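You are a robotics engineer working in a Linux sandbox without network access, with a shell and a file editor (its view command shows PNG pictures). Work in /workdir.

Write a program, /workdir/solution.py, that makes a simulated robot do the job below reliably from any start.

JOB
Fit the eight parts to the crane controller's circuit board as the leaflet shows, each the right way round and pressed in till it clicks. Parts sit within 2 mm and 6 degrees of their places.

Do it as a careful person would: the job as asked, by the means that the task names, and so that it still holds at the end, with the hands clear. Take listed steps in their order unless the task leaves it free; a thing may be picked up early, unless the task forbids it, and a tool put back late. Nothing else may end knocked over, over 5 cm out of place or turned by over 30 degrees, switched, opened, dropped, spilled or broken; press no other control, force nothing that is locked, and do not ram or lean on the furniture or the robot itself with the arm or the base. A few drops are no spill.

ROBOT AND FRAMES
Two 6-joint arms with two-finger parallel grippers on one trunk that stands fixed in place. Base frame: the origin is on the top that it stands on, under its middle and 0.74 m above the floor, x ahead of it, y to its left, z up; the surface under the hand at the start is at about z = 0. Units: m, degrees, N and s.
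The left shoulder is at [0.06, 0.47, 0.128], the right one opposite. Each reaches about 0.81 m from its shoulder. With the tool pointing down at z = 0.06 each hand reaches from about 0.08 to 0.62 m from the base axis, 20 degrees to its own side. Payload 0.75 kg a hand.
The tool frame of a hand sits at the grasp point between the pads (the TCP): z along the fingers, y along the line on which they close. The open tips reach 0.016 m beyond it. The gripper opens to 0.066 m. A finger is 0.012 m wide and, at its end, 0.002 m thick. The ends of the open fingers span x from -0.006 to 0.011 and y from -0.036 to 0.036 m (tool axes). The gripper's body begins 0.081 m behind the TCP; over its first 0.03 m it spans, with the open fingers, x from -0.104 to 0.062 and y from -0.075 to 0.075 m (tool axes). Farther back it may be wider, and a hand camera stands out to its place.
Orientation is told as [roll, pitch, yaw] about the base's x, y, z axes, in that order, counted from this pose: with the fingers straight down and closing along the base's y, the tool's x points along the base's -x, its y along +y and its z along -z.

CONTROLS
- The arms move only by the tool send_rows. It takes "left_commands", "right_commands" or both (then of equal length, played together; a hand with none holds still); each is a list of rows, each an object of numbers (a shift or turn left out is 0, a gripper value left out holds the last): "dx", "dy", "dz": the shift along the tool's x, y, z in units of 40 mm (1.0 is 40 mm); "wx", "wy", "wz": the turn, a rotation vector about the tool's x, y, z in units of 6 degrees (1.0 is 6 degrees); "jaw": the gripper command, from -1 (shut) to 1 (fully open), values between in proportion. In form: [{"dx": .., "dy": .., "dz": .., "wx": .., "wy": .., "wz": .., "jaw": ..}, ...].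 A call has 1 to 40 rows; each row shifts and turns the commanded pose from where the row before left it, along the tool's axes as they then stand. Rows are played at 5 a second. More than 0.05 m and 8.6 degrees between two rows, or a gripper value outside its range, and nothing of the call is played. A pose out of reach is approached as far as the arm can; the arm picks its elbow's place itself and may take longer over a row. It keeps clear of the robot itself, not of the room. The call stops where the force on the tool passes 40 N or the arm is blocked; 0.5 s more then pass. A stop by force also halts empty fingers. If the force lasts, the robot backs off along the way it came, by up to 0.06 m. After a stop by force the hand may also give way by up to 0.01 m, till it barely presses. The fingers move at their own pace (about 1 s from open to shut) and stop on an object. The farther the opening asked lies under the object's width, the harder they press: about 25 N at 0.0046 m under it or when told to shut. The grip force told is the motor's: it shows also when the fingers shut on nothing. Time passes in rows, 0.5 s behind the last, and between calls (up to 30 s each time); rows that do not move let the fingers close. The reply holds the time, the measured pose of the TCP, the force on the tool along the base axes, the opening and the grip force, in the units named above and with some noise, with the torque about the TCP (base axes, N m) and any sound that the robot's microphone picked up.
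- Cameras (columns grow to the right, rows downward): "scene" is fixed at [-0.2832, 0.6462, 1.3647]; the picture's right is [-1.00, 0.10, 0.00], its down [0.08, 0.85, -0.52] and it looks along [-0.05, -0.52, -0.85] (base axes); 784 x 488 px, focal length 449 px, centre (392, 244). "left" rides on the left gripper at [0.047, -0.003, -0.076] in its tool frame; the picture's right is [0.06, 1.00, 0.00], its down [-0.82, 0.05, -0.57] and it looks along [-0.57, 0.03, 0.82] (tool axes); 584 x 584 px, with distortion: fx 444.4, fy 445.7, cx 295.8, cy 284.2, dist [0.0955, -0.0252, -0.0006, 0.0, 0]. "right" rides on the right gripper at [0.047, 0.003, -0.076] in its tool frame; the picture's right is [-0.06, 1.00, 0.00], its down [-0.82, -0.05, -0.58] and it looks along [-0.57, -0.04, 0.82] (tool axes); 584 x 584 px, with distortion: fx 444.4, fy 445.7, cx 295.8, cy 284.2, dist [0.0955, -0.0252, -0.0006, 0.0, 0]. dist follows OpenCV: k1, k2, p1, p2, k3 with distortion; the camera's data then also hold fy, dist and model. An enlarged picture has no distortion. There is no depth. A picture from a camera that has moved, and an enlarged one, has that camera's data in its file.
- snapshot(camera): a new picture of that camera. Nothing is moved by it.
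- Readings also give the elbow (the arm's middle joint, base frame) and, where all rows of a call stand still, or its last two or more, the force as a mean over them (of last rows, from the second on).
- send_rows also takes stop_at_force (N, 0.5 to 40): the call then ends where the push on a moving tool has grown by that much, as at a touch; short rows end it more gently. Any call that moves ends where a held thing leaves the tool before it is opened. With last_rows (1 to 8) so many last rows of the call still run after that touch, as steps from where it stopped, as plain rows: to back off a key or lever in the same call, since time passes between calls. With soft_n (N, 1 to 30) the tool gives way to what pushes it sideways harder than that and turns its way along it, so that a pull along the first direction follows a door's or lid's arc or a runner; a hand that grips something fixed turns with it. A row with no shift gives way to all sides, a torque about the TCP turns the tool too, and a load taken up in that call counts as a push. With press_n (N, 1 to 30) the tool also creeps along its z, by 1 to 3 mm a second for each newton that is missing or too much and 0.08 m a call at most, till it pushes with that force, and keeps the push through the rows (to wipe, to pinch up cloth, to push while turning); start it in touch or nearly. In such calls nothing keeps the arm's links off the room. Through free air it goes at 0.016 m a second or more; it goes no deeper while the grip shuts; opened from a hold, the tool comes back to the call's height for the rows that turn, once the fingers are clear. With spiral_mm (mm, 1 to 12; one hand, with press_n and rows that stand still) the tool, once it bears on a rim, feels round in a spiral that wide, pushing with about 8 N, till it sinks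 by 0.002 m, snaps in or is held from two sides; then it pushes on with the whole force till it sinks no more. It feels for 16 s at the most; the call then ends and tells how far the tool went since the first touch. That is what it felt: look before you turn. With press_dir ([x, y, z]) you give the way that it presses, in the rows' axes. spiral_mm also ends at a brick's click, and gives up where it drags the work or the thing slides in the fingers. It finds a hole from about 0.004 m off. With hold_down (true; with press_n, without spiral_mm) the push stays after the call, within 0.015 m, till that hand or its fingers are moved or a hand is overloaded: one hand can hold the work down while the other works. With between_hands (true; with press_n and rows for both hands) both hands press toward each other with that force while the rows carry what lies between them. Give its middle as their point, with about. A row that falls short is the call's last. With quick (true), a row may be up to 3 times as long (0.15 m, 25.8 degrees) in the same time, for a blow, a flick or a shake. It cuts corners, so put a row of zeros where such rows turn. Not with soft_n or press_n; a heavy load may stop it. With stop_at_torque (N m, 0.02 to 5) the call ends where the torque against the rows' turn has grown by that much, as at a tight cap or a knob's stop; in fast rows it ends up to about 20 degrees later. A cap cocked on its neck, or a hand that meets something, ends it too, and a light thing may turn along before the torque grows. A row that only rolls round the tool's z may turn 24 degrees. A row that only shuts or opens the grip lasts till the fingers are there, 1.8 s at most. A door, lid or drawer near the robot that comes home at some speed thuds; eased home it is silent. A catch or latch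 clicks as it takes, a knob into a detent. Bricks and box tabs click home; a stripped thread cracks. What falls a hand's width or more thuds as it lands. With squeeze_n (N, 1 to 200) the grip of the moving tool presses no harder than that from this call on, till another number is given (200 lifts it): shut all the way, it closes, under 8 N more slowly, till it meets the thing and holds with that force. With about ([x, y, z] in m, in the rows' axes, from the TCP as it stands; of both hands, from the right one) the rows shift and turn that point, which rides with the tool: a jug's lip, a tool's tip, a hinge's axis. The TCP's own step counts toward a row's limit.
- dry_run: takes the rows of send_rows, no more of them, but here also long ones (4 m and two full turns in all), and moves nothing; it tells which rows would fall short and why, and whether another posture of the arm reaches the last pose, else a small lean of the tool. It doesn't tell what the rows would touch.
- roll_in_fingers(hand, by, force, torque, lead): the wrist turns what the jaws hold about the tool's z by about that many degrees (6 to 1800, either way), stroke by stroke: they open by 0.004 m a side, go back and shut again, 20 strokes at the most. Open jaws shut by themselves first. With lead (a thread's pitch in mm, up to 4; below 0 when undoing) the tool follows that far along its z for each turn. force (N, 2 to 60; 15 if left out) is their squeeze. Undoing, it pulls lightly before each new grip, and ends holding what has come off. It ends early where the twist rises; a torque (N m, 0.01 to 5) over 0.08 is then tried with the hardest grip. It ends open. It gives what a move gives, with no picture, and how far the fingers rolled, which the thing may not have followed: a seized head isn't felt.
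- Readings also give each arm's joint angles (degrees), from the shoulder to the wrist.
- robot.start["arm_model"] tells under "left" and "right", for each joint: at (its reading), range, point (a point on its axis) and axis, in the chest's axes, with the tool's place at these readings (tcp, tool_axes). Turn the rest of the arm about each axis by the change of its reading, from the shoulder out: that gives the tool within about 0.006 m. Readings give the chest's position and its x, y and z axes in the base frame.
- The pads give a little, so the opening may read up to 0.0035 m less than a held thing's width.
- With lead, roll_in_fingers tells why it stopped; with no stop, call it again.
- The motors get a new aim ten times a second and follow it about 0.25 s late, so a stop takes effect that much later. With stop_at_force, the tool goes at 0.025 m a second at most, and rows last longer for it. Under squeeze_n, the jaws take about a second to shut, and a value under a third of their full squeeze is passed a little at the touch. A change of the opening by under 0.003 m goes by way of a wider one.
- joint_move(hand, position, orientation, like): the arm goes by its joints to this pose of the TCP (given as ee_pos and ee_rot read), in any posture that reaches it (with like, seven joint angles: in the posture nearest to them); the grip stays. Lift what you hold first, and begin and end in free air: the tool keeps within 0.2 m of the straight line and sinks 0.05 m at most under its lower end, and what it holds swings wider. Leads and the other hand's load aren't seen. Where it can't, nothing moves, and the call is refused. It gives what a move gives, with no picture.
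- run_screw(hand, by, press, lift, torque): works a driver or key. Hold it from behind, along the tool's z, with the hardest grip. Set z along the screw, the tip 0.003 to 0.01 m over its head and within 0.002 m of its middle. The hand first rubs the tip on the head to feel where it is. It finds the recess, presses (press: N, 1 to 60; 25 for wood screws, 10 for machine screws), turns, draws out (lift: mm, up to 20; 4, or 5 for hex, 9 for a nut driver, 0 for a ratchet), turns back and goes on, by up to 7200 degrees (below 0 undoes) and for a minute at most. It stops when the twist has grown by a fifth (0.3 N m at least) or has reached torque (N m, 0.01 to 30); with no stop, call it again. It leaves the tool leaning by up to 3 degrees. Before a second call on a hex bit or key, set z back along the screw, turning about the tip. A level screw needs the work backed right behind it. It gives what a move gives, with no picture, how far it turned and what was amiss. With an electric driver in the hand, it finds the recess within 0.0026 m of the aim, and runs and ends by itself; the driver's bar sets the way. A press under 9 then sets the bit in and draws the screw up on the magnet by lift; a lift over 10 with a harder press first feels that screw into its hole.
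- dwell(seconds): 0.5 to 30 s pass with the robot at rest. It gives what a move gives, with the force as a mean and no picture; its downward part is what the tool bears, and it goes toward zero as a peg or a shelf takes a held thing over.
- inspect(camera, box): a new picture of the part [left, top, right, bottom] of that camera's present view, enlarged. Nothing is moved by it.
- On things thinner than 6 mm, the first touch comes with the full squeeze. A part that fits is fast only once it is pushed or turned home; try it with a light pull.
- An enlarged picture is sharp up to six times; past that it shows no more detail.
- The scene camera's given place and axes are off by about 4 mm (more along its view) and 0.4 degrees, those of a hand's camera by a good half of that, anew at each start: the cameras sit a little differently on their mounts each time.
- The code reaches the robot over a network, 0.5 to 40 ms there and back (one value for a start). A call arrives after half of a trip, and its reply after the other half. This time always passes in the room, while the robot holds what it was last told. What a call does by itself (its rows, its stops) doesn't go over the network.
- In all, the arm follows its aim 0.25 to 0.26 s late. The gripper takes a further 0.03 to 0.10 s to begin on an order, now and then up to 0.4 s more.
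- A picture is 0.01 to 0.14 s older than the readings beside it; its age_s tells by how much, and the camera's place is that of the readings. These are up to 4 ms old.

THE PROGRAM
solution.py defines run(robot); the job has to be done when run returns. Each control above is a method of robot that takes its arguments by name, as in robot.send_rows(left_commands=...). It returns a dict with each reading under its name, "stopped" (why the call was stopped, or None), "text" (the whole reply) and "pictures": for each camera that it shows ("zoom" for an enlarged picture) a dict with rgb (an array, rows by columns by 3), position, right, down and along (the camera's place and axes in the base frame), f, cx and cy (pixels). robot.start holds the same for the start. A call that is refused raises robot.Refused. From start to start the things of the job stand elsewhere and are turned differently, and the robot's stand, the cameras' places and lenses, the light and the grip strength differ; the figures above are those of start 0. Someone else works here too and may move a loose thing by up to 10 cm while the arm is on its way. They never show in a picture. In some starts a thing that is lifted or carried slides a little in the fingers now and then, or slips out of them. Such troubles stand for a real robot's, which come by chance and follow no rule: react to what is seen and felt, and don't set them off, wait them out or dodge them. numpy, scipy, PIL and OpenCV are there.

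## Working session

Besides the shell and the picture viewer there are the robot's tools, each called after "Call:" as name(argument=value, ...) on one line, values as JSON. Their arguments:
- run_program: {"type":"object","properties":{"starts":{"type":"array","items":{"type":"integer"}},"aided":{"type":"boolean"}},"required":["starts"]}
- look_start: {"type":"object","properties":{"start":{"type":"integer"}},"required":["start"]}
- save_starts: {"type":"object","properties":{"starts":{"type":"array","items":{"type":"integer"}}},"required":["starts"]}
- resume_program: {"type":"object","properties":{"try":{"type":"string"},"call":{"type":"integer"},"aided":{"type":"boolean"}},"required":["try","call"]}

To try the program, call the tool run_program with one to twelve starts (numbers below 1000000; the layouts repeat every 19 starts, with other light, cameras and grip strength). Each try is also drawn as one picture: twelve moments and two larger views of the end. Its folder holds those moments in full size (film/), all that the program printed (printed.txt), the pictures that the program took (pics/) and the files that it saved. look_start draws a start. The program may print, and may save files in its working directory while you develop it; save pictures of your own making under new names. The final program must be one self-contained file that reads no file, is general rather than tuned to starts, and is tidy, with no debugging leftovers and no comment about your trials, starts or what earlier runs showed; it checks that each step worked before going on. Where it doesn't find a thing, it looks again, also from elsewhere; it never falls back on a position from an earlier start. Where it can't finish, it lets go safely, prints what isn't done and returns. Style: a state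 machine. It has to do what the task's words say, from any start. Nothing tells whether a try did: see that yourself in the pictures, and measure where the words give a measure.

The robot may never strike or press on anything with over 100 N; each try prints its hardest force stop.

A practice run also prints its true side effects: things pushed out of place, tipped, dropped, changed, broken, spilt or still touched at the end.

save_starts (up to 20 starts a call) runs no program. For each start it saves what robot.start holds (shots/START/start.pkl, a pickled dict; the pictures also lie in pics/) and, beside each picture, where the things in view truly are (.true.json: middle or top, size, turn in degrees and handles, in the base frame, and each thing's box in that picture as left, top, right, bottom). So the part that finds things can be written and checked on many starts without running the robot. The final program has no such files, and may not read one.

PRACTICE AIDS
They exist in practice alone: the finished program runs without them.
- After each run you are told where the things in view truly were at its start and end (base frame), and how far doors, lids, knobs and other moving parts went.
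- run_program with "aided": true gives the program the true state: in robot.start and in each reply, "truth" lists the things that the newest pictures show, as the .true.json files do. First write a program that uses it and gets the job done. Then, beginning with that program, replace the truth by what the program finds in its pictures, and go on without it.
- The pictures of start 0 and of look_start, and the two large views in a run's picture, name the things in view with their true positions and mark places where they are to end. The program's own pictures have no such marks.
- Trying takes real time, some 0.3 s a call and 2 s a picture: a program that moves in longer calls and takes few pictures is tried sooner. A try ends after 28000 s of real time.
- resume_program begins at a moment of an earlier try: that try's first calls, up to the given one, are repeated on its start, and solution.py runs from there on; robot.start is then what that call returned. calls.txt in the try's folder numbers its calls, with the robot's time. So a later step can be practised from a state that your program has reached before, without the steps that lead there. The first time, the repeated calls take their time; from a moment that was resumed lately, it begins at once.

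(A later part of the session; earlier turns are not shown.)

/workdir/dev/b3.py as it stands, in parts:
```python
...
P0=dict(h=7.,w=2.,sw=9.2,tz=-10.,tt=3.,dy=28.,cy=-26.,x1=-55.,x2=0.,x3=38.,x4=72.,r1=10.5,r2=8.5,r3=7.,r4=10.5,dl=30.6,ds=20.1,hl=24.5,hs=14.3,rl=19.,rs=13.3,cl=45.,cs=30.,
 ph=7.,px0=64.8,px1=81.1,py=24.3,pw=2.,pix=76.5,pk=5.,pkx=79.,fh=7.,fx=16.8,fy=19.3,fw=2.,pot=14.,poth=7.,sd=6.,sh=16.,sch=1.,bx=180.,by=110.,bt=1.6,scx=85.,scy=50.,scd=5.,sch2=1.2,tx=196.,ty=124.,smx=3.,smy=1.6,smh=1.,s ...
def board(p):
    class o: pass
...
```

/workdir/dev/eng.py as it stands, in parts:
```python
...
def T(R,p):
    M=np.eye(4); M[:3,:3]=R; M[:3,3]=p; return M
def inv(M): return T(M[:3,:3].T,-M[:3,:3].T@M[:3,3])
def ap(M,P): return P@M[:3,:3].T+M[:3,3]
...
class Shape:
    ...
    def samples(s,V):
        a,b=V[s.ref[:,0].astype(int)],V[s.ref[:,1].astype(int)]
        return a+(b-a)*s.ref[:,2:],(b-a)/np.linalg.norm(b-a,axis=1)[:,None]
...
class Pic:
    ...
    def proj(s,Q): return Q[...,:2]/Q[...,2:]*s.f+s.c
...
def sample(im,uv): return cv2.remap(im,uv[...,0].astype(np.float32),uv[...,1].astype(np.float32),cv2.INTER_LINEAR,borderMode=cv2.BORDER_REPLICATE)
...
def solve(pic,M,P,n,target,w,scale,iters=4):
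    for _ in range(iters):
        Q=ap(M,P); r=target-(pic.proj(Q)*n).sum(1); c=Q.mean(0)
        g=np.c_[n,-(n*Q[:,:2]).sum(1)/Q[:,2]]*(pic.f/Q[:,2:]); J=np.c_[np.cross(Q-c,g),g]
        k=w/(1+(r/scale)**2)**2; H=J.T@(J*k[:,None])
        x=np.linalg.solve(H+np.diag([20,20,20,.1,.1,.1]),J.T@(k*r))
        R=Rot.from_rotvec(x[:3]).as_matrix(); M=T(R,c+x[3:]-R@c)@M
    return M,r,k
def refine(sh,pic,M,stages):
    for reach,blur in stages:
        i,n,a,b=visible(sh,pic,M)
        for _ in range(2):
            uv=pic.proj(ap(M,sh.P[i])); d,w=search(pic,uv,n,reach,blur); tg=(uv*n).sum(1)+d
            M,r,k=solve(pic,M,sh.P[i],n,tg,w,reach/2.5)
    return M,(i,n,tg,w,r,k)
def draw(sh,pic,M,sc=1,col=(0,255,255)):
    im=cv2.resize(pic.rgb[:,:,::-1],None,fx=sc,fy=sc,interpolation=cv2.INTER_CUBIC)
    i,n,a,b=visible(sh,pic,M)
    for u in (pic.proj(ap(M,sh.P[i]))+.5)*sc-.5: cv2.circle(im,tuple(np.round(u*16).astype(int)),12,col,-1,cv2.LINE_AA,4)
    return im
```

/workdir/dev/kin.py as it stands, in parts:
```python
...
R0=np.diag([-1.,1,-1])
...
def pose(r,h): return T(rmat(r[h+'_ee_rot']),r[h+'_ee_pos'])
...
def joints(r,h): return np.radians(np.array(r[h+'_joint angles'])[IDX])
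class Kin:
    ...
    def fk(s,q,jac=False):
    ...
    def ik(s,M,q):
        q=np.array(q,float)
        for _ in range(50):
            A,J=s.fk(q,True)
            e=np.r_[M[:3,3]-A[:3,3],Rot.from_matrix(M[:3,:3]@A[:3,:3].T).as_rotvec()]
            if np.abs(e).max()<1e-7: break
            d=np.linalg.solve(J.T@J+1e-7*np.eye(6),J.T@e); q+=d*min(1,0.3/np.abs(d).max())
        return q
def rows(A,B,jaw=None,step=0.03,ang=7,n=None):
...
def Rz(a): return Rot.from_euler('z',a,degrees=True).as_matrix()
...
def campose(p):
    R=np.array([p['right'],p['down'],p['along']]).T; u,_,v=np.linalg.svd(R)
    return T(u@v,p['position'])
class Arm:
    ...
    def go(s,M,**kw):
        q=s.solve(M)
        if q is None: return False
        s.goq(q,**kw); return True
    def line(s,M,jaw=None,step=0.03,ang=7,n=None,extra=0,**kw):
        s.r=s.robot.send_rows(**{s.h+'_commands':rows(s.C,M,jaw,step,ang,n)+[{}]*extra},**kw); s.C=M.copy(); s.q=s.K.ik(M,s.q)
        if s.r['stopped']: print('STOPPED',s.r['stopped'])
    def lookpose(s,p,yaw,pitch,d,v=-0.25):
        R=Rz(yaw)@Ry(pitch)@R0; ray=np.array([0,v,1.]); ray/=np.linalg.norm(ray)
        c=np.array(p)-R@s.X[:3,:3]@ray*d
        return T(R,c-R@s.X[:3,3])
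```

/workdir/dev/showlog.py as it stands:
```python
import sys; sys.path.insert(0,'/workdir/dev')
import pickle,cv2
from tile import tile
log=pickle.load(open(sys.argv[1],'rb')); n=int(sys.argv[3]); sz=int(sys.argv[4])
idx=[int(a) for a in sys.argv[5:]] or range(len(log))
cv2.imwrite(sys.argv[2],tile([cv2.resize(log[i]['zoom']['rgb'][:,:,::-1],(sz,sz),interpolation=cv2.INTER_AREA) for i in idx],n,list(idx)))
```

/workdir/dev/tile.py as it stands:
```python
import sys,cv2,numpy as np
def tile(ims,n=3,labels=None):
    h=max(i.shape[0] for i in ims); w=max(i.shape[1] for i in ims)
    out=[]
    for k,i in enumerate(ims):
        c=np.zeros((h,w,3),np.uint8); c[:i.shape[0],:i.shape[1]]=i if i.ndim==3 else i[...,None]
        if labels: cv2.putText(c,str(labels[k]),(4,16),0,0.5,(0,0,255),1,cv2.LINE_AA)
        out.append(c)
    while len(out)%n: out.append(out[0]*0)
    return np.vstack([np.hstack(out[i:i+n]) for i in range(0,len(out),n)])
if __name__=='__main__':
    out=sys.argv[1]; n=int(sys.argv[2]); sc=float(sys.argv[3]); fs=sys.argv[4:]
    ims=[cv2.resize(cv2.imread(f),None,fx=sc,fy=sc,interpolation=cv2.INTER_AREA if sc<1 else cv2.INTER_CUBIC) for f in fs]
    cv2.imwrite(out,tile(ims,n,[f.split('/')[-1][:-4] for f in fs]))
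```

```bash
cd /workdir && cat > dev/ba.py <<'EOF'
from eng import *
def bundle(build,p,fixed,views,spacing,rounds=4,stages=((2.5,.7),),scale=0.6,prior=1.0,verbose=True):
    """views: list of [pic,M]"""
    p=dict(p); keys=[k for k in p if k not in fixed]
    for it in range(rounds):
        sh=Shape(build(p),spacing); dP=[]
        for k in keys:
            q=dict(p); q[k]+=1e-3; dP.append((sh.samples(np.vstack([v for v,m in build(q)]))[0]-sh.P)/1e-3)
        dP=np.array(dP); H=np.eye(len(keys))*prior; b=np.zeros(len(keys)); rs=[]
        for v in views:
            pic=v[0]; M,(i,n,tg,w,r,k)=refine(sh,pic,v[1],stages); v[1]=M
            Q=ap(M,sh.P[i]); c=Q.mean(0); g=np.c_[n,-(n*Q[:,:2]).sum(1)/Q[:,2]]*(pic.f/Q[:,2:]); J=np.c_[np.cross(Q-c,g),g]
            Jp=np.einsum('knj,nj->nk',dP[:,i],g@M[:3,:3]); k=w/(1+(r/scale)**2)**2
            A=J.T@(J*k[:,None])+np.eye(6)*1e-3; B=Jp.T@(J*k[:,None]); Ai=np.linalg.inv(A)
            H+=Jp.T@(Jp*k[:,None])-B@Ai@B.T; b+=Jp.T@(k*r)-B@Ai@(J.T@(k*r)); rs.append(np.median(np.abs(r)))
        d=np.linalg.solve(H,b)*1.4
        for k,x in zip(keys,d): p[k]+=x
        if verbose: print(it,'med',np.mean(rs).round(3),'step',np.abs(d).max().round(2))
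    sd=np.sqrt(np.diag(np.linalg.inv(H)))
    print(', '.join('%s=%.2f%s'%(k,p[k],'?' if s>0.15 else '') for k,s in zip(keys,sd)))
    return p
EOF
cat > dev/b4.py <<'EOF'
import sys; sys.path.insert(0,'/workdir/dev')
from b3 import *
from ba import bundle
out=pickle.load(open('v/bfit.pkl','rb')); good=[o for o in out if o[4]>0.75]
views=[[o[2],o[3]] for o in good]
p=bundle(board,P0,['bx','bt','tt'],views,2.5,8)
pickle.dump((p,good,views),open('v/bfit2.pkl','wb'))
sh=Shape(board(p),1.0)
k=[i for i,o in enumerate(good) if o[0]=='005_start0' and o[1]['h']=='right'][-3]
cv2.imwrite('v/a.png',draw(sh,*views[k],3)[:1100])
EOF
python3 dev/b4.py
```

```text
0 med 0.441 step 0.59
1 med 0.362 step 0.78
2 med 0.33 step 0.59
3 med 0.311 step 0.19
4 med 0.305 step 0.1
5 med 0.304 step 0.09
6 med 0.302 step 0.15
7 med 0.301 step 0.04
h=6.70, w=1.63, sw=9.16, tz=-8.47, dy=28.01, cy=-25.97, x1=-55.01, x2=0.03, x3=38.03, x4=72.03, r1=10.49, r2=8.50, r3=7.00, r4=10.50, dl=30.24, ds=20.28, hl=24.27, hs=14.19, rl=18.31, rs=12.25, cl=44.17, cs=30.11, ph=6.71, px0=65.35, px1=81.00, py=24.31, pw=1.85, pix=76.84, pk=5.63, pkx=79.13, fh=6.80, fx=16.29, fy=19.29, fw=1.73, pot=13.65, poth=6.92, sd=5.99, sh=17.60?, sch=1.78?, by=109.95, scx=85.19, scy=50.13, scd=5.26, sch2=1.27, tx=194.18, ty=122.27, smx=3.45, smy=1.77, smh=0.27, sm0=-78.00, smp=9.00, smY=-2.96
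```

View /workdir/v/a.png

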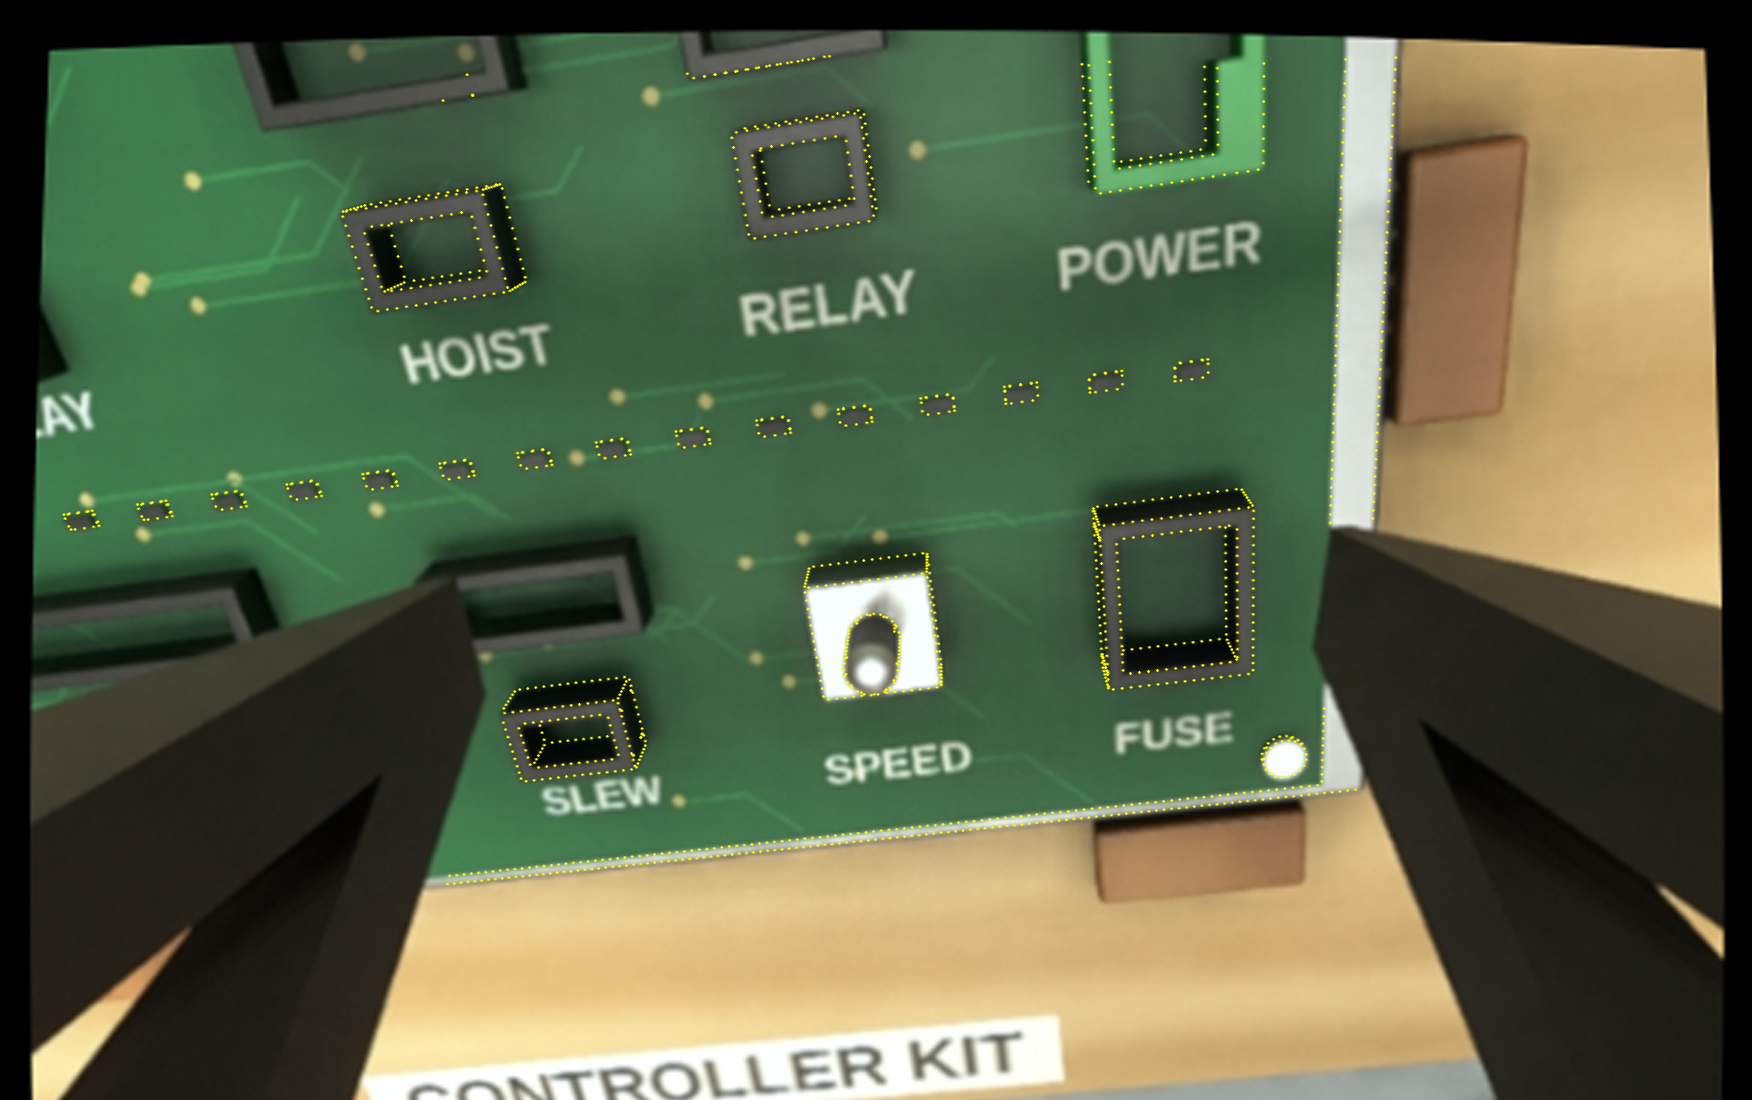

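```bash
cd /workdir && cat > dev/k1.py <<'EOF'
import sys; sys.path.insert(0,'/workdir/dev')
import pickle
from kin import *
from scipy.optimize import least_squares
np.set_printoptions(precision=2,suppress=True,linewidth=200)
p,good,views=pickle.load(open('v/bfit2.pkl','rb'))
def err(A,B): return np.r_[(A[:3,3]-B[:3,3])*1000,np.degrees(Rot.from_matrix(A[:3,:3]@B[:3,:3].T).as_rotvec())]
def tw(x): return T(Rot.from_rotvec(np.radians(x[3:])).as_matrix(),np.array(x[:3])/1000)
for run in['005_start0','005_start1','005_start7']:
  st=pickle.load(open(f'runs/{run}/start.pkl','rb'))
  for h in['left','right']:
    K=Kin(st,h); D=[]
    for o,v in zip(good,views):
        if o[0]!=run or o[1]['h']!=h: continue
        e=o[1]; B=T(Rz(-90),np.r_[e['t']['centre'][:2],0.0246]); M=v[1].copy(); M[:3,3]/=1000
        Pr=pose(e['r'],h); X=inv(Pr)@campose(e['zoom']); q=K.ik(Pr,joints(e['r'],h))
        D.append((q,Pr,X,B@inv(M)))
    X=D[0][2]; print(run,h,len(D),'X',X[:3,3]*1000)
    if run!='005_start7':
      for q,Pr,_,C in D: print('  q',np.degrees(q).round(0),'err',err(C@inv(X),Pr))
    def res(x): return np.concatenate([err(K.fk(q+np.radians(x[:6]))@X@tw(x[6:12]),C)*[1,1,1,4,4,4] for q,Pr,_,C in D]+[x[:6]*0.1,x[6:9]*.2,x[9:12]*2])
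    s=least_squares(res,np.zeros(12)); r=s.fun[:-12].reshape(-1,6)/[1,1,1,4,4,4]; print(' fit',s.x,'rms',r.std(0))
EOF
python3 dev/k1.py
```

```text
005_start0 left 4 X [ 46.88  -3.05 -75.36]
  q [ 69.  47.  26.  -0. 108.  68.] err [-1.75 -9.07 -5.93  0.44 -4.32  1.84]
  q [ 67.  39.  41.  -0. 101.   7.] err [ 0.43 -8.71 -5.02  0.67 -4.44  1.28]
  q [  69.   44.   32.  -10.  101. -113.] err [ -0.46 -10.88  -2.47   0.39  -4.47   1.4 ]
  q [61. 35. 63.  4. 84. 60.] err [-0.06 -6.32 -6.17  0.98 -4.4  -0.02]
 fit [ 1.97  1.31 -0.22 -4.49 -2.03  2.6   0.99  2.24 -4.75  0.03 -0.16 -0.13] rms [0.32 0.4  0.17 0.13 0.05 0.05]
005_start0 right 13 X [ 47.31   2.47 -75.48]
  q [ 54.  43.  35.  17. 114.  59.] err [-3.59  2.67  3.67  0.88  0.12 -3.87]
  q [66. 26. 63.  0. 91. 65.] err [-5.45  4.18  3.59  1.86  0.59 -4.  ]
  q [63. 22. 70. -0. 89.  3.] err [-5.18  3.85  3.6   2.22  0.68 -4.06]
  q [ 65.  32.  53.  -0.  96. 125.] err [-5.47  3.54  3.76  1.83  0.64 -3.87]
  q [ 66.  32.  52.  -9. 101. -55.] err [-5.86  3.51  2.45  2.56  0.45 -3.64]
  q [  66.   24.   66.   -9.   86. -113.] err [-5.9   3.25  3.2   2.58  1.27 -3.79]
  q [ 54.   9. 100.  13.  55. -42.] err [-2.31  1.77  5.34  2.36  1.68 -4.52]
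  q [63. 42. 51.  4. 89. 63.] err [-4.63  3.33  3.46  1.72  0.51 -4.21]
  q [57. 24. 83.  4. 76. 56.] err [-4.28  3.91  3.42  1.71  0.28 -4.55]
  q [  67.   37.   60.   -5.   81. -112.] err [-5.29  3.57  2.92  2.2   1.15 -4.1 ]
  q [  62.   20.   90.   -5.   69. -116.] err [-4.92  3.92  3.23  2.25  1.04 -4.32]
  q [ 65.  43.  50.  -3.  92. -25.] err [-5.02  3.57  2.75  2.05  0.72 -4.  ]
  q [ 59.  20.  90.   2.  66. 147.] err [-4.33  3.8   4.15  1.75  0.72 -4.54]
 fit [ 0.07 -0.97  0.91  1.58 -1.38  4.04 -0.35 -0.39  0.1  -0.27  0.08  0.07] rms [0.43 0.82 0.74 0.08 0.08 0.03]
005_start1 left 12 X [ 46.88  -2.64 -75.35]
  q [ 66.  53.  16.  20. 118.  74.] err [-3.66 -1.82 -8.23  2.7  -3.13  2.81]
  q [79. 36. 46. -0. 98. 78.] err [-0.93 -3.15 -5.33  1.08 -3.32  2.13]
  q [ 78.  46.  28.  -0. 106. 137.] err [ 0.29 -5.44 -6.31  1.21 -3.06  2.59]
  q [77. 30. 58. -0. 93. 17.] err [ 1.85  0.06 -5.11  1.23 -3.26  1.93]
  q [  77.   28.   60.   -4.   83. -163.] err [ 3.56 -6.08 -4.2   1.25 -2.86  1.87]
  q [ 78.  45.  29.  -8. 113. -45.] err [ 2.79 -0.52 -3.43  0.9  -3.54  2.55]
  q [  79.   35.   50.  -10.   95. -101.] err [ 5.61 -3.66 -2.64  0.66 -3.11  2.01]
  q [72. 27. 78.  4. 77. 70.] err [-0.1  -1.06 -5.81  1.72 -3.15  0.93]
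  q [ 75.  55.  26.   4. 100.  75.] err [-1.53 -1.15 -7.59  1.75 -3.21  2.29]
  q [  77.   26.   81.   -6.   73. -101.] err [ 6.67 -2.97 -3.54  1.   -3.38  0.82]
  q [  79.   49.   38.   -6.   92. -101.] err [ 5.63 -2.23 -4.52  0.91 -3.18  1.94]
  q [ 74.  24.  83.   1.  69. 163.] err [ 2.74 -4.8  -5.24  1.36 -2.78  0.82]
 fit [ 1.07  1.34 -0.81 -3.43  0.1   2.83  0.43 -1.82 -3.68 -0.07 -0.01 -0.02] rms [0.82 0.48 0.36 0.07 0.14 0.07]
005_start1 right 10 X [ 47.25   2.36 -75.46]
  q [77. 19. 75.  0. 87. 77.] err [ 6.56  5.39 -1.76 -2.45 -5.77  3.9 ]
  q [75. 14. 81. -0. 85. 15.] err [ 6.3   4.46 -1.03 -2.57 -5.82  4.09]
  q [ 77.  24.  66.  -7.  98. -43.] err [ 5.05  4.17  1.67 -2.56 -5.87  3.44]
  q [  75.   13.   83.   -3.   75. -164.] err [ 6.98  3.38  0.27 -2.83 -6.3   3.96]
  q [  78.   16.   78.  -10.   84. -102.] err [ 6.84  3.94  2.71 -2.65 -5.97  3.96]
  q [ 68.   0. 111.   9.  51. -27.] err [ 2.41 -0.57 -3.67 -3.05 -5.82  5.71]
  q [ 77.  54.  23.  -6. 122. 164.] err [ 2.99  4.07 -3.73 -3.01 -4.95  1.81]
  q [73. 34. 68.  4. 81. 72.] err [ 5.36  3.91 -3.82 -2.92 -5.73  4.61]
  q [69. 15. 96.  5. 71. 67.] err [ 7.16  2.29 -2.1  -2.89 -5.27  5.63]
  q [  75.   13.   99.   -6.   67. -102.] err [ 7.73  2.86  1.53 -2.69 -5.6   5.78]
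 fit [ 1.91  1.92 -1.1  -6.39  0.28 -1.49  1.76  3.36 -6.04 -0.06 -0.03 -0.05] rms [0.5  0.48 0.69 0.18 0.19 0.1 ]
005_start7 left 4 X [ 46.64  -2.84 -75.29]
 fit [-0.8  -0.56  1.12  2.35 -0.75  1.54  0.12 -4.17  0.31  0.36 -0.17 -0.13] rms [0.16 0.14 0.23 0.11 0.07 0.21]
005_start7 right 15 X [ 46.96   3.64 -75.53]
 fit [-0.88 -0.24  0.46  1.45  0.42  2.02 -1.1  -0.72 -1.23  0.08 -0.15 -0.09] rms [0.56 0.61 0.37 0.09 0.15 0.23]
```

```bash
cd /workdir && cat > solution.py <<'EOF'
import sys; sys.path.insert(0,'/workdir/dev')
from kin import *
import pickle,time
def run(robot):
    log=[]; glog=[]
    A={h:Arm(robot,h) for h in('left','right')}
    rd=lambda a:{k:v for k,v in a.r.items() if k not in('truth','pictures')}
    l,a=A['left'],A['right']
    l.go(T(R0,[0.2,0.4,0.25]))
    rng=np.random.default_rng(0)
    def path(qs,tag):
        Ps=[a.C]+[a.K.fk(q) for q in qs]
        a.r=robot.send_rows(right_commands=[rows(p,b,n=1)[0] for p,b in zip(Ps,Ps[1:])]); a.C=Ps[-1]; a.q=qs[-1]
        log.append((tag,a.q.copy(),rd(a)))
    M=T(R0,[0.27,-0.05,0.10]); a.go(M); q0=a.q.copy()
    d=np.radians([0.7,-1.3,-1.1,1,1,1])
    for tag in['fast1','slow1','fast1.6','slow1.6','dith','dith2']:
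        for k in range(10):
            q=q0+np.radians(rng.normal(0,0.2,6))
            if tag[:4]=='dith':
                n=10 if tag=='dith' else 20
                qs=[q+d*2.2*(-1)**i*(1-i/n) for i in range(n+1)]
            else:
                s=float(tag[4:]); n=1 if tag[:4]=='fast' else 5
                qs=[q+d*s]*2+[q+d*s*(1-(i+1)/n) for i in range(n)]
            path(qs,tag)
            if k%3==0:
                path([q],'rest')
                for j in range(2): path([a.q+np.radians([0,0.25,0,0,0,0])*(i+1) for i in range(2)],'down')
    pickle.dump((robot.start['arm_model'],log),open('log.pkl','wb'))
    for yaw,jaw in[(0,1),(90,1),(180,1),(-90,1),(0,-1),(90,-1)]:
        if yaw==0 and jaw==1:
            a.go(a.lookpose([0.2,0.05,0.2],90,-45,0.3,-0.2))
        l.go(T(Rz(yaw)@R0,[0.2,0.1,0.15]),jaw=jaw,extra=3)
        s=robot.snapshot(camera='right'); glog.append(dict(r=rd(l),zoom=s['pictures']['right']))
        z=robot.inspect(camera='right',box=[200,0,400,200]); glog.append(dict(r=rd(l),zoom=z['pictures']['zoom']))
    for jaw in[1,0.5,0,-0.4,-0.7,-1]:
        l.line(l.C,jaw=jaw,extra=4); s=robot.snapshot(camera='left'); glog.append(dict(r=rd(l),zoom=s['pictures']['left'])); print(jaw,l.r['left_gripper_width'],l.r['left_grip_force'])
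    pickle.dump(glog,open('glog.pkl','wb'))
EOF
```

```text
(no output)
```

Call:
run_program(starts=[1])

```text
start 1: the program crashed; ended at 106 s after 91 calls; force stops 0; side effects: none; picture: runs/006_start1/film.png
truly, at the start (base frame, m): processor module middle [0.36, 0.0, 0.008], turned -68.0 degrees; display module middle [0.034, 0.169, 0.01], turned 38.0 degrees; motor driver middle [0.154, 0.241, 0.012], turned -169.0 degrees; motor driver middle [0.213, 0.213, 0.026], turned 122.0 degrees; relay middle [0.301, -0.215, 0.027], turned 177.0 degrees; terminal plug middle [0.264, -0.197, 0.025], turned 52.0 degrees; speed knob middle [0.337, -0.077, 0.01], turned -85.0 degrees; controller circuit board middle [0.188, -0.035, 0.028], turned -90.0 degrees; circuit leaflet middle [0.479, -0.036, 0.133], turned -91.0 degrees; circuit kit board middle [0.2, -0.035, 0.009], turned -90.0 degrees; teal club t-shirt middle [0.301, 0.381, 0.038], its own corners (two of the hem, then the upper outer ends) [[0.219, 0.394, 0.002], [0.311, 0.408, 0.002], [0.32, 0.281, 0.001], [0.245, 0.457, 0.002]], the middle of its top edge [0.391, 0.322, 0.001], 16% lying open
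truly, at the end (base frame, m): processor module middle [0.36, 0.0, 0.008], turned -68.0 degrees; display module middle [0.034, 0.169, 0.01], turned 38.0 degrees; motor driver middle [0.154, 0.241, 0.012], turned -169.0 degrees; motor driver middle [0.213, 0.213, 0.026], turned 122.0 degrees; relay middle [0.301, -0.215, 0.027], turned 177.0 degrees; terminal plug middle [0.264, -0.197, 0.025], turned 52.0 degrees; speed knob middle [0.337, -0.077, 0.01], turned -85.0 degrees; circuit kit board middle [0.2, -0.035, 0.009], turned -90.0 degrees; controller circuit board middle [0.188, -0.035, 0.028], turned -90.0 degrees; circuit leaflet middle [0.479, -0.036, 0.133], turned -91.0 degrees; teal club t-shirt middle [0.301, 0.381, 0.038], its own corners (two of the hem, then the upper outer ends) [[0.219, 0.394, 0.002], [0.311, 0.408, 0.002], [0.32, 0.281, 0.001], [0.245, 0.457, 0.002]], the middle of its top edge [0.391, 0.322, 0.001], 16% lying open
Traceback (most recent call last):
  File "solution.py", line 26, in run
    path(qs,tag)
    ~~~~^^^^^^^^
  File "solution.py", line 13, in path
    a.r=robot.send_rows(right_commands=[rows(p,b,n=1)[0] for p,b in zip(Ps,Ps[1:])]); a.C=Ps[-1]; a.q=qs[-1]
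        ~~~~~~~~~~~~~~~^^^^^^^^^^^^^^^^^^^^^^^^^^^^^^^^^^^^^^^^^^^^^^^^^^^^^^^^^^^^^
Refused: row 2 steps farther than a row can; nothing moved
```

```bash
cd /workdir && cat > dev/an2.py <<'EOF'
import sys; sys.path.insert(0,'/workdir/dev')
from kin import *
import pickle
np.set_printoptions(precision=2,suppress=True,linewidth=200)
am,log=pickle.load(open('runs/006_start1/log.pkl','rb'))
K=Kin({'arm_model':am},'right')
def qm(r):
    q=joints(r,'right'); P=pose(r,'right'); A,J=K.fk(q,True)
    e=np.r_[P[:3,3]-A[:3,3],Rot.from_matrix(P[:3,:3]@A[:3,:3].T).as_rotvec()]
    W=np.r_[[1/1e-4]*3,[1/np.radians(.05)]*3]
    return q+np.linalg.lstsq(np.vstack([J*W[:,None],np.eye(6)/np.radians(.05)]),np.r_[e*W,np.zeros(6)],rcond=None)[0]
for tag in['fast1','slow1','fast1.6','slow1.6','dith','dith2']:
    E=np.array([np.r_[(np.array(r['right_ee_pos'])-K.fk(q)[:3,3])*1000,np.degrees(qm(r)-q)] for t,q,r in log if t==tag])
    print(tag,'mean',E.mean(0),'sd',E.std(0))
for i,(t,q,r) in enumerate(log):
    if t in('rest','down') and (i<22 or i>len(log)-22): print(t,(np.array(r['right_ee_pos'])-log[i-1][2]['right_ee_pos'])*1000,np.degrees(qm(r)-qm(log[i-1][2])))
EOF
python3 dev/an2.py; python3 dev/showlog.py runs/006_start1/glog.pkl v/a.png 6 300
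```

```text
Traceback (most recent call last):
  File "/workdir/dev/an2.py", line 5, in <module>
    am,log=pickle.load(open('runs/006_start1/log.pkl','rb'))
                       ~~~~^^^^^^^^^^^^^^^^^^^^^^^^^^^^^^^^
FileNotFoundError: [Errno 2] No such file or directory: 'runs/006_start1/log.pkl'
Traceback (most recent call last):
  File "/workdir/dev/showlog.py", line 4, in <module>
    log=pickle.load(open(sys.argv[1],'rb')); n=int(sys.argv[3]); sz=int(sys.argv[4])
                    ~~~~^^^^^^^^^^^^^^^^^^
FileNotFoundError: [Errno 2] No such file or directory: 'runs/006_start1/glog.pkl'
```

View /workdir/v/a.png

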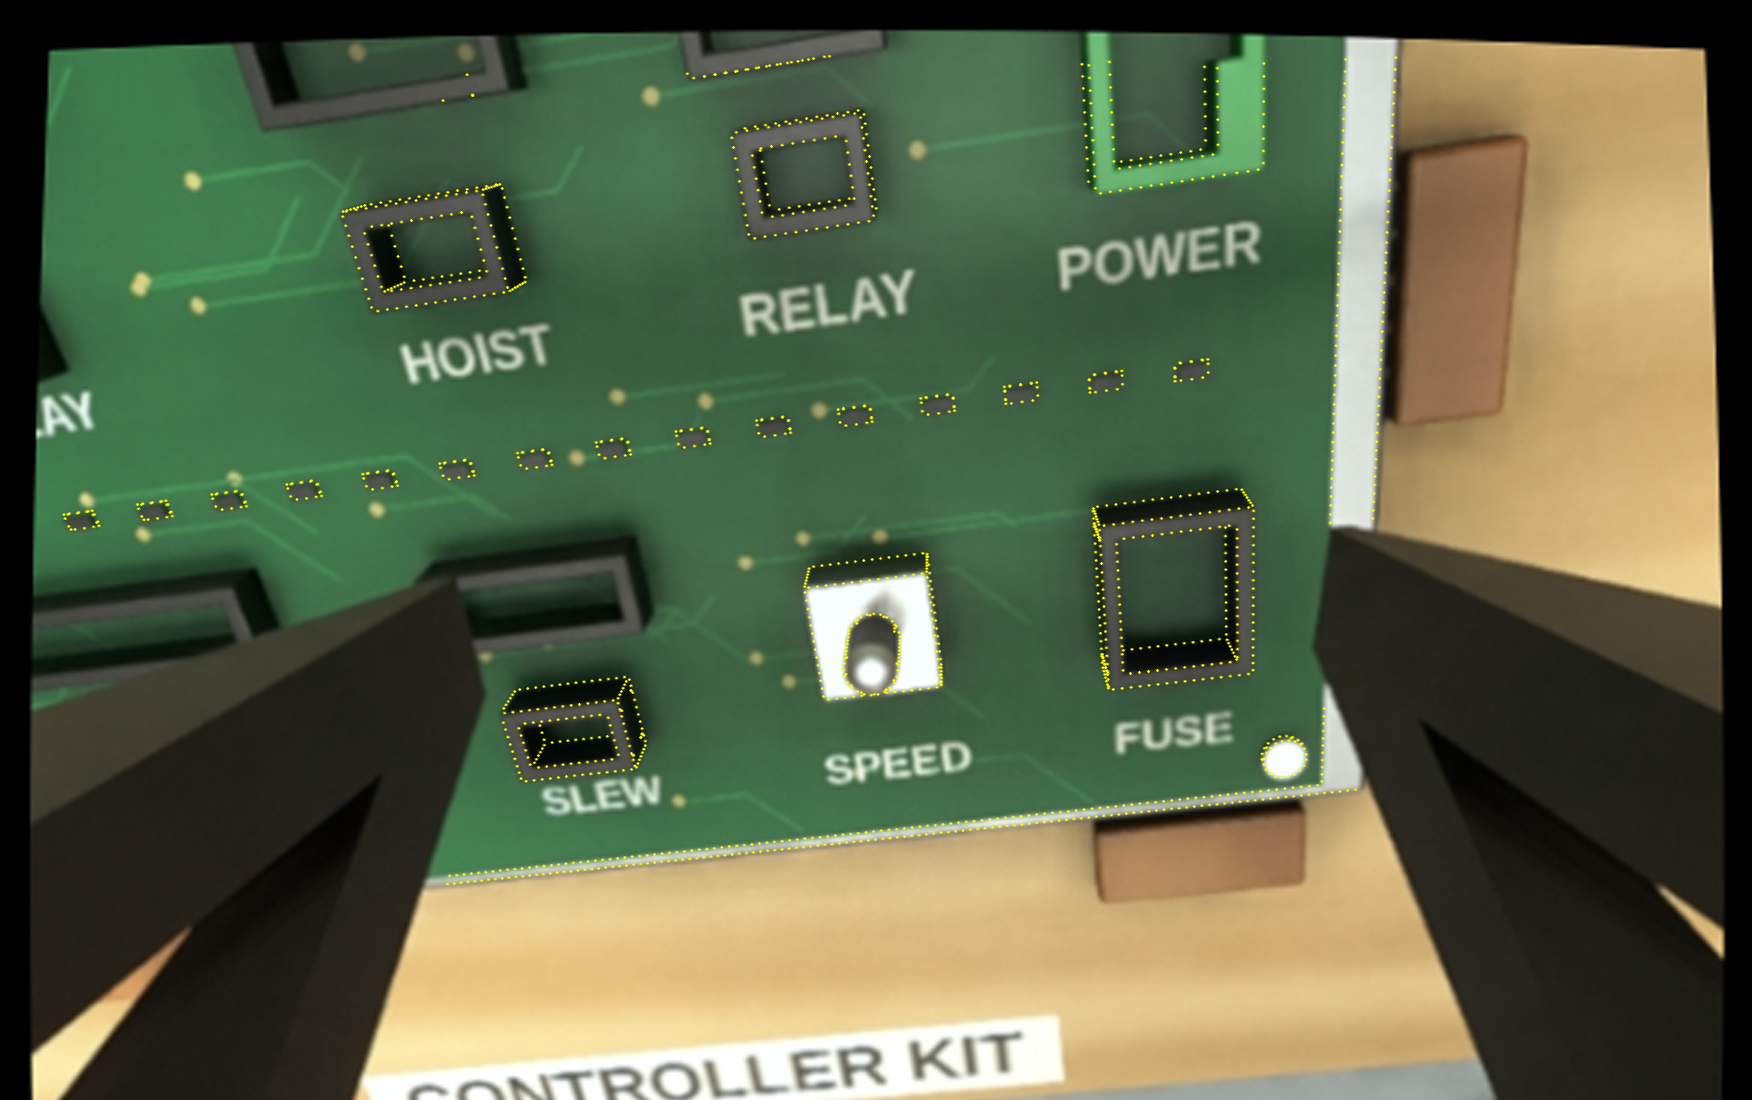

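```bash
cd /workdir && sed -i 's/qs=\[q+d\*2.2\*/qs=[q+d*1.3*/; s/d=np.radians(\[0.7,-1.3,-1.1,1,1,1\])/d=np.radians([0.7,-1.3,-1.1,1,1,1])/' solution.py && sed -i 's/006_start1/007_start1/' dev/an2.py
```

```text
(no output)
```

Call:
run_program(starts=[1], aided=true)

```text
start 1: the program ran to its end; ended at 240 s after 165 calls; force stops 0; side effects: none; picture: runs/007_start1/film.png
truly, at the start (base frame, m): processor module middle [0.36, 0.0, 0.008], turned -68.0 degrees; display module middle [0.034, 0.169, 0.01], turned 38.0 degrees; motor driver middle [0.154, 0.241, 0.012], turned -169.0 degrees; motor driver middle [0.213, 0.213, 0.026], turned 122.0 degrees; relay middle [0.301, -0.215, 0.027], turned 177.0 degrees; terminal plug middle [0.264, -0.197, 0.025], turned 52.0 degrees; speed knob middle [0.337, -0.077, 0.01], turned -85.0 degrees; controller circuit board middle [0.188, -0.035, 0.028], turned -90.0 degrees; circuit leaflet middle [0.479, -0.036, 0.133], turned -91.0 degrees; circuit kit board middle [0.2, -0.035, 0.009], turned -90.0 degrees; teal club t-shirt middle [0.301, 0.381, 0.038], its own corners (two of the hem, then the upper outer ends) [[0.219, 0.394, 0.002], [0.311, 0.408, 0.002], [0.32, 0.281, 0.001], [0.245, 0.457, 0.002]], the middle of its top edge [0.391, 0.322, 0.001], 16% lying open
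truly, at the end (base frame, m): display module middle [0.034, 0.169, 0.01], turned 38.0 degrees; motor driver middle [0.154, 0.241, 0.012], turned -169.0 degrees; motor driver middle [0.213, 0.213, 0.026], turned 122.0 degrees; relay middle [0.301, -0.215, 0.027], turned 177.0 degrees; terminal plug middle [0.264, -0.197, 0.025], turned 52.0 degrees; cartridge fuse middle [0.145, 0.114, 0.025], turned -106.0 degrees; controller circuit board middle [0.188, -0.035, 0.028], turned -90.0 degrees; circuit kit board middle [0.2, -0.035, 0.009], turned -90.0 degrees; circuit leaflet middle [0.479, -0.036, 0.133], turned -91.0 degrees; teal club t-shirt middle [0.301, 0.381, 0.038], its own corners (two of the hem, then the upper outer ends) [[0.219, 0.394, 0.002], [0.311, 0.408, 0.002], [0.32, 0.281, 0.001], [0.245, 0.457, 0.002]], the middle of its top edge [0.391, 0.322, 0.001], 16% lying open
1 0.0661 0.0
0.5 0.0499 0.0
0 0.033 0.0
-0.4 0.0201 0.1
-0.7 0.0101 0.1
-1 0.0001 25.8
```

```bash
cd /workdir && python3 dev/an2.py; python3 dev/showlog.py runs/007_start1/glog.pkl v/a.png 6 300
```

```text
fast1 mean [-1.87  2.16  5.23  0.24 -0.38 -0.41  0.21  0.29  0.41] sd [0.65 1.3  1.09 0.14 0.17 0.33 0.09 0.25 0.27]
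slow1 mean [-2.26  3.54  5.43  0.42 -0.24 -0.68  0.05  0.35  0.56] sd [0.58 0.76 1.25 0.1  0.16 0.3  0.14 0.24 0.15]
fast1.6 mean [-2.46  4.41  8.65  0.45 -0.39 -1.07  0.12  0.68  0.68] sd [0.81 0.98 1.22 0.08 0.26 0.36 0.08 0.23 0.11]
slow1.6 mean [-2.96  4.57  7.49  0.54 -0.35 -0.9   0.06  0.47  0.69] sd [0.51 0.59 1.05 0.06 0.14 0.21 0.13 0.14 0.14]
dith mean [-2.08  1.73 -0.93  0.4   0.31 -0.31 -0.19  0.21  0.48] sd [0.82 1.31 1.45 0.13 0.23 0.24 0.11 0.17 0.17]
dith2 mean [-2.01  1.27 -2.69  0.35  0.42 -0.15 -0.15  0.08  0.45] sd [0.79 1.01 1.37 0.11 0.18 0.17 0.08 0.17 0.14]
rest [-0.3 -0.7 -0.9] [-0.    0.1   0.02 -0.    0.17 -0.  ]
down [ 0.7  0.  -4.7] [-0.02  0.47  0.18 -0.12 -0.39  0.  ]
down [ 0.6 -0.5 -4. ] [-0.    0.49 -0.01 -0.22 -0.02 -0.02]
rest [ 0.6 -0.2 -1.1] [-0.07  0.04  0.16 -0.01 -0.23  0.02]
down [ 0.3 -0.6 -4.6] [-0.01  0.55  0.02 -0.13 -0.01 -0.04]
down [-0.2 -1.3 -4.8] [ 0.02  0.57  0.02 -0.18  0.22  0.03]
rest [ 0.3 -0.2 -0.2] [-0.02  0.01  0.01 -0.06 -0.01 -0.  ]
down [ 0.4 -0.3 -4.4] [ 0.01  0.29  0.39 -0.17 -0.51 -0.03]
down [-0.4 -0.3 -4.8] [ 0.01  0.53  0.1   0.05 -0.1  -0.  ]
rest [ 0.2 -0.2 -0.1] [-0.01  0.01  0.   -0.06  0.03 -0.05]
down [-0.1 -1.3 -2.6] [-0.    0.1   0.35 -0.13 -0.17 -0.04]
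down [-0.3 -1.6 -6.9] [-0.05  0.82  0.04  0.    0.28  0.02]
rest [0.  0.1 0.2] [ 0.   -0.01 -0.02  0.    0.01  0.  ]
down [-0.1  0.8  0. ] [ 0.01  0.02 -0.02  0.1  -0.18 -0.01]
down [ 0.2  0.5 -2.7] [ 0.05  0.33  0.   -0.12 -0.2   0.04]
rest [0. 0. 0.] [0. 0. 0. 0. 0. 0.]
down [-0.2  0.5  0. ] [ 0.   -0.01  0.01  0.11 -0.13  0.04]
down [-0.1  0.  -0.4] [-0.02  0.04  0.03  0.08 -0.02 -0.02]
rest [0.  0.  0.1] [ 0.   -0.01 -0.   -0.    0.01 -0.  ]
down [ 0.   0.3 -0.2] [-0.02 -0.01  0.06  0.09 -0.18 -0.02]
down [-0.2 -0.4 -1.1] [-0.01  0.02  0.19  0.04 -0.13 -0.01]
rest [ 0.  -0.1 -0.1] [-0.02  0.01  0.01  0.04  0.01 -0.01]
down [ 0.  -0.4 -1. ] [-0.    0.    0.2  -0.04 -0.19  0.  ]
down [-0.3 -1.2 -2.7] [ 0.03  0.14  0.31 -0.17 -0.1   0.14]
```

View /workdir/v/a.png

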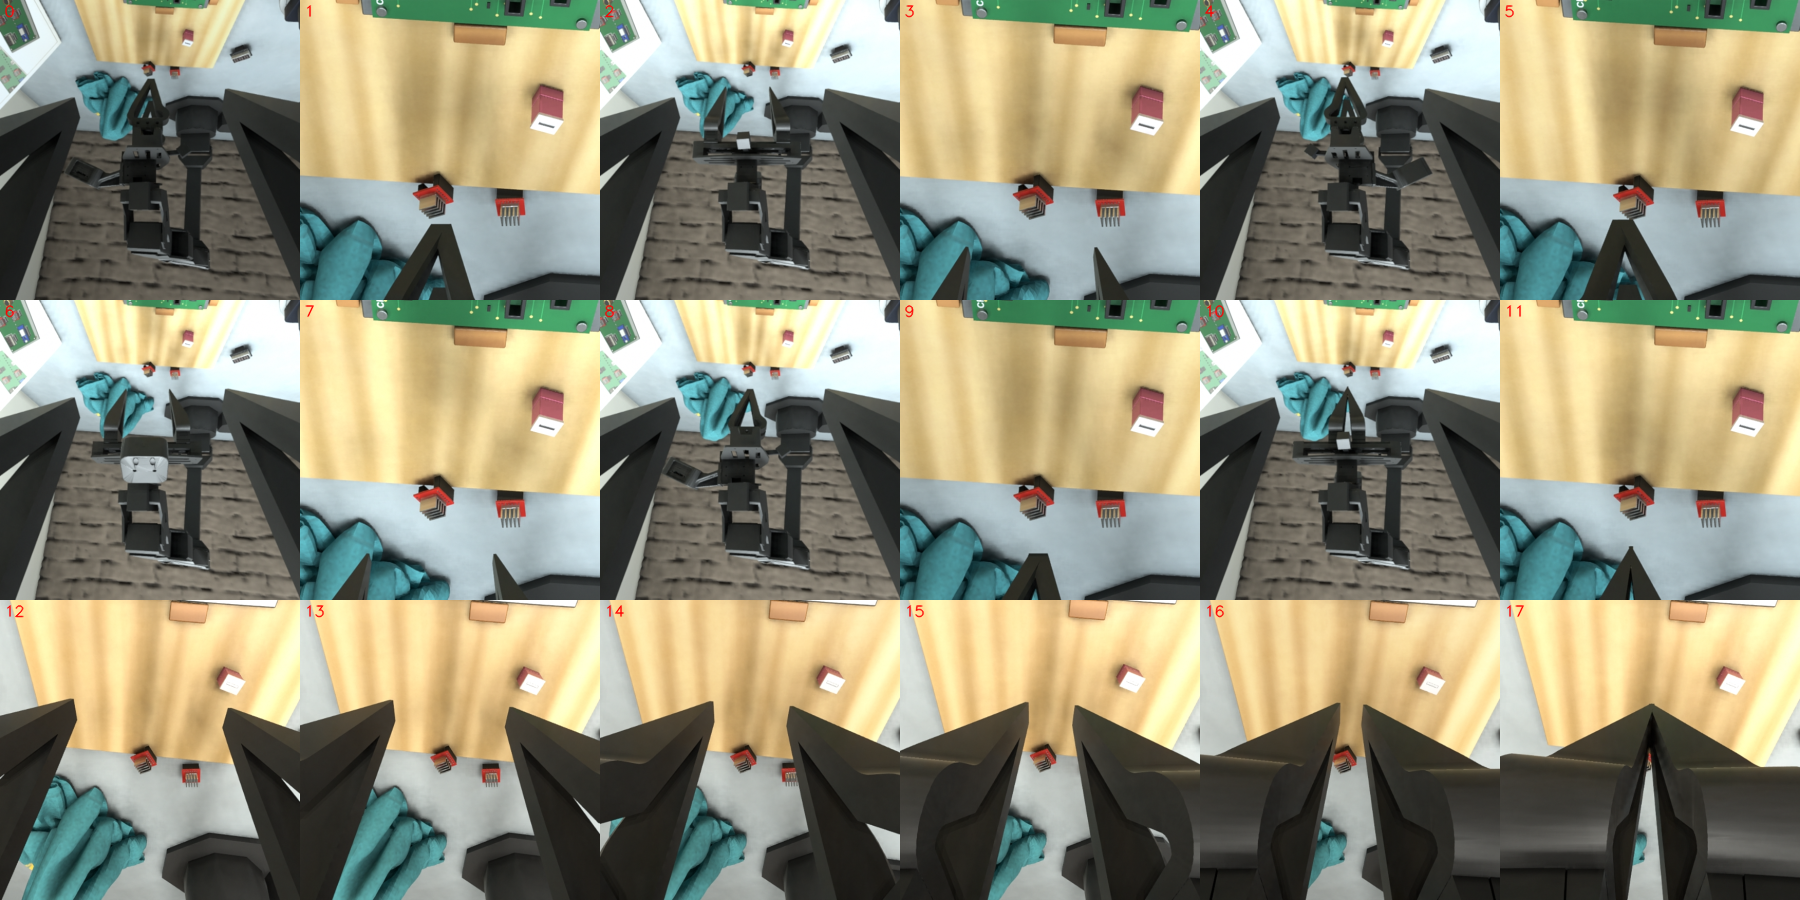

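```bash
cd /workdir && python3 - <<'EOF'
import sys; sys.path.insert(0,'dev')
import pickle
from eng import *
from kin import pose
from tile import tile
L=pickle.load(open('runs/007_start1/glog.pkl','rb'))
ims=[]
for k in(0,4,2,6):
    pic=Pic(L[k]['zoom']); P=pose(L[k]['r'],'left'); P[:3,3]*=1000
    M=inv(pic.cam)@P
    # rectify onto the tool's x-z or y-z plane
    u,v=np.meshgrid(np.arange(-130,130,.3),np.arange(-230,40,.3))
    pts=np.dstack([u,0*u,v]) if k in(0,4) else np.dstack([0*u,u,v])
    im=sample(pic.im,pic.proj(ap(M,pts)))
    im=(255*(im/255)**0.6).astype(np.uint8)[:,:,::-1].copy()
    for a in range(-120,130,20):
        x=int((a+130)/.3); cv2.line(im,(x,0),(x,im.shape[0]),(0,200,200),1); cv2.putText(im,str(a),(x+2,im.shape[0]-5),0,.45,(0,0,255),1)
    for a in range(-220,40,20):
        y=int((a+230)/.3); cv2.line(im,(0,y),(im.shape[1],y),(0,200,200),1); cv2.putText(im,str(a),(2,y-2),0,.45,(0,0,255),1)
    ims.append(im); print(inv(M)[:3,3])
cv2.imwrite('v/a.png',tile(ims,2))
EOF
```

```text
[   9.41217725 -334.76540291 -159.13907732]
[ -15.42205274  328.59836746 -157.72854274]
[ 329.36763008   10.54695229 -157.95257534]
[-328.74179454  -11.08796817 -156.50769785]
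```

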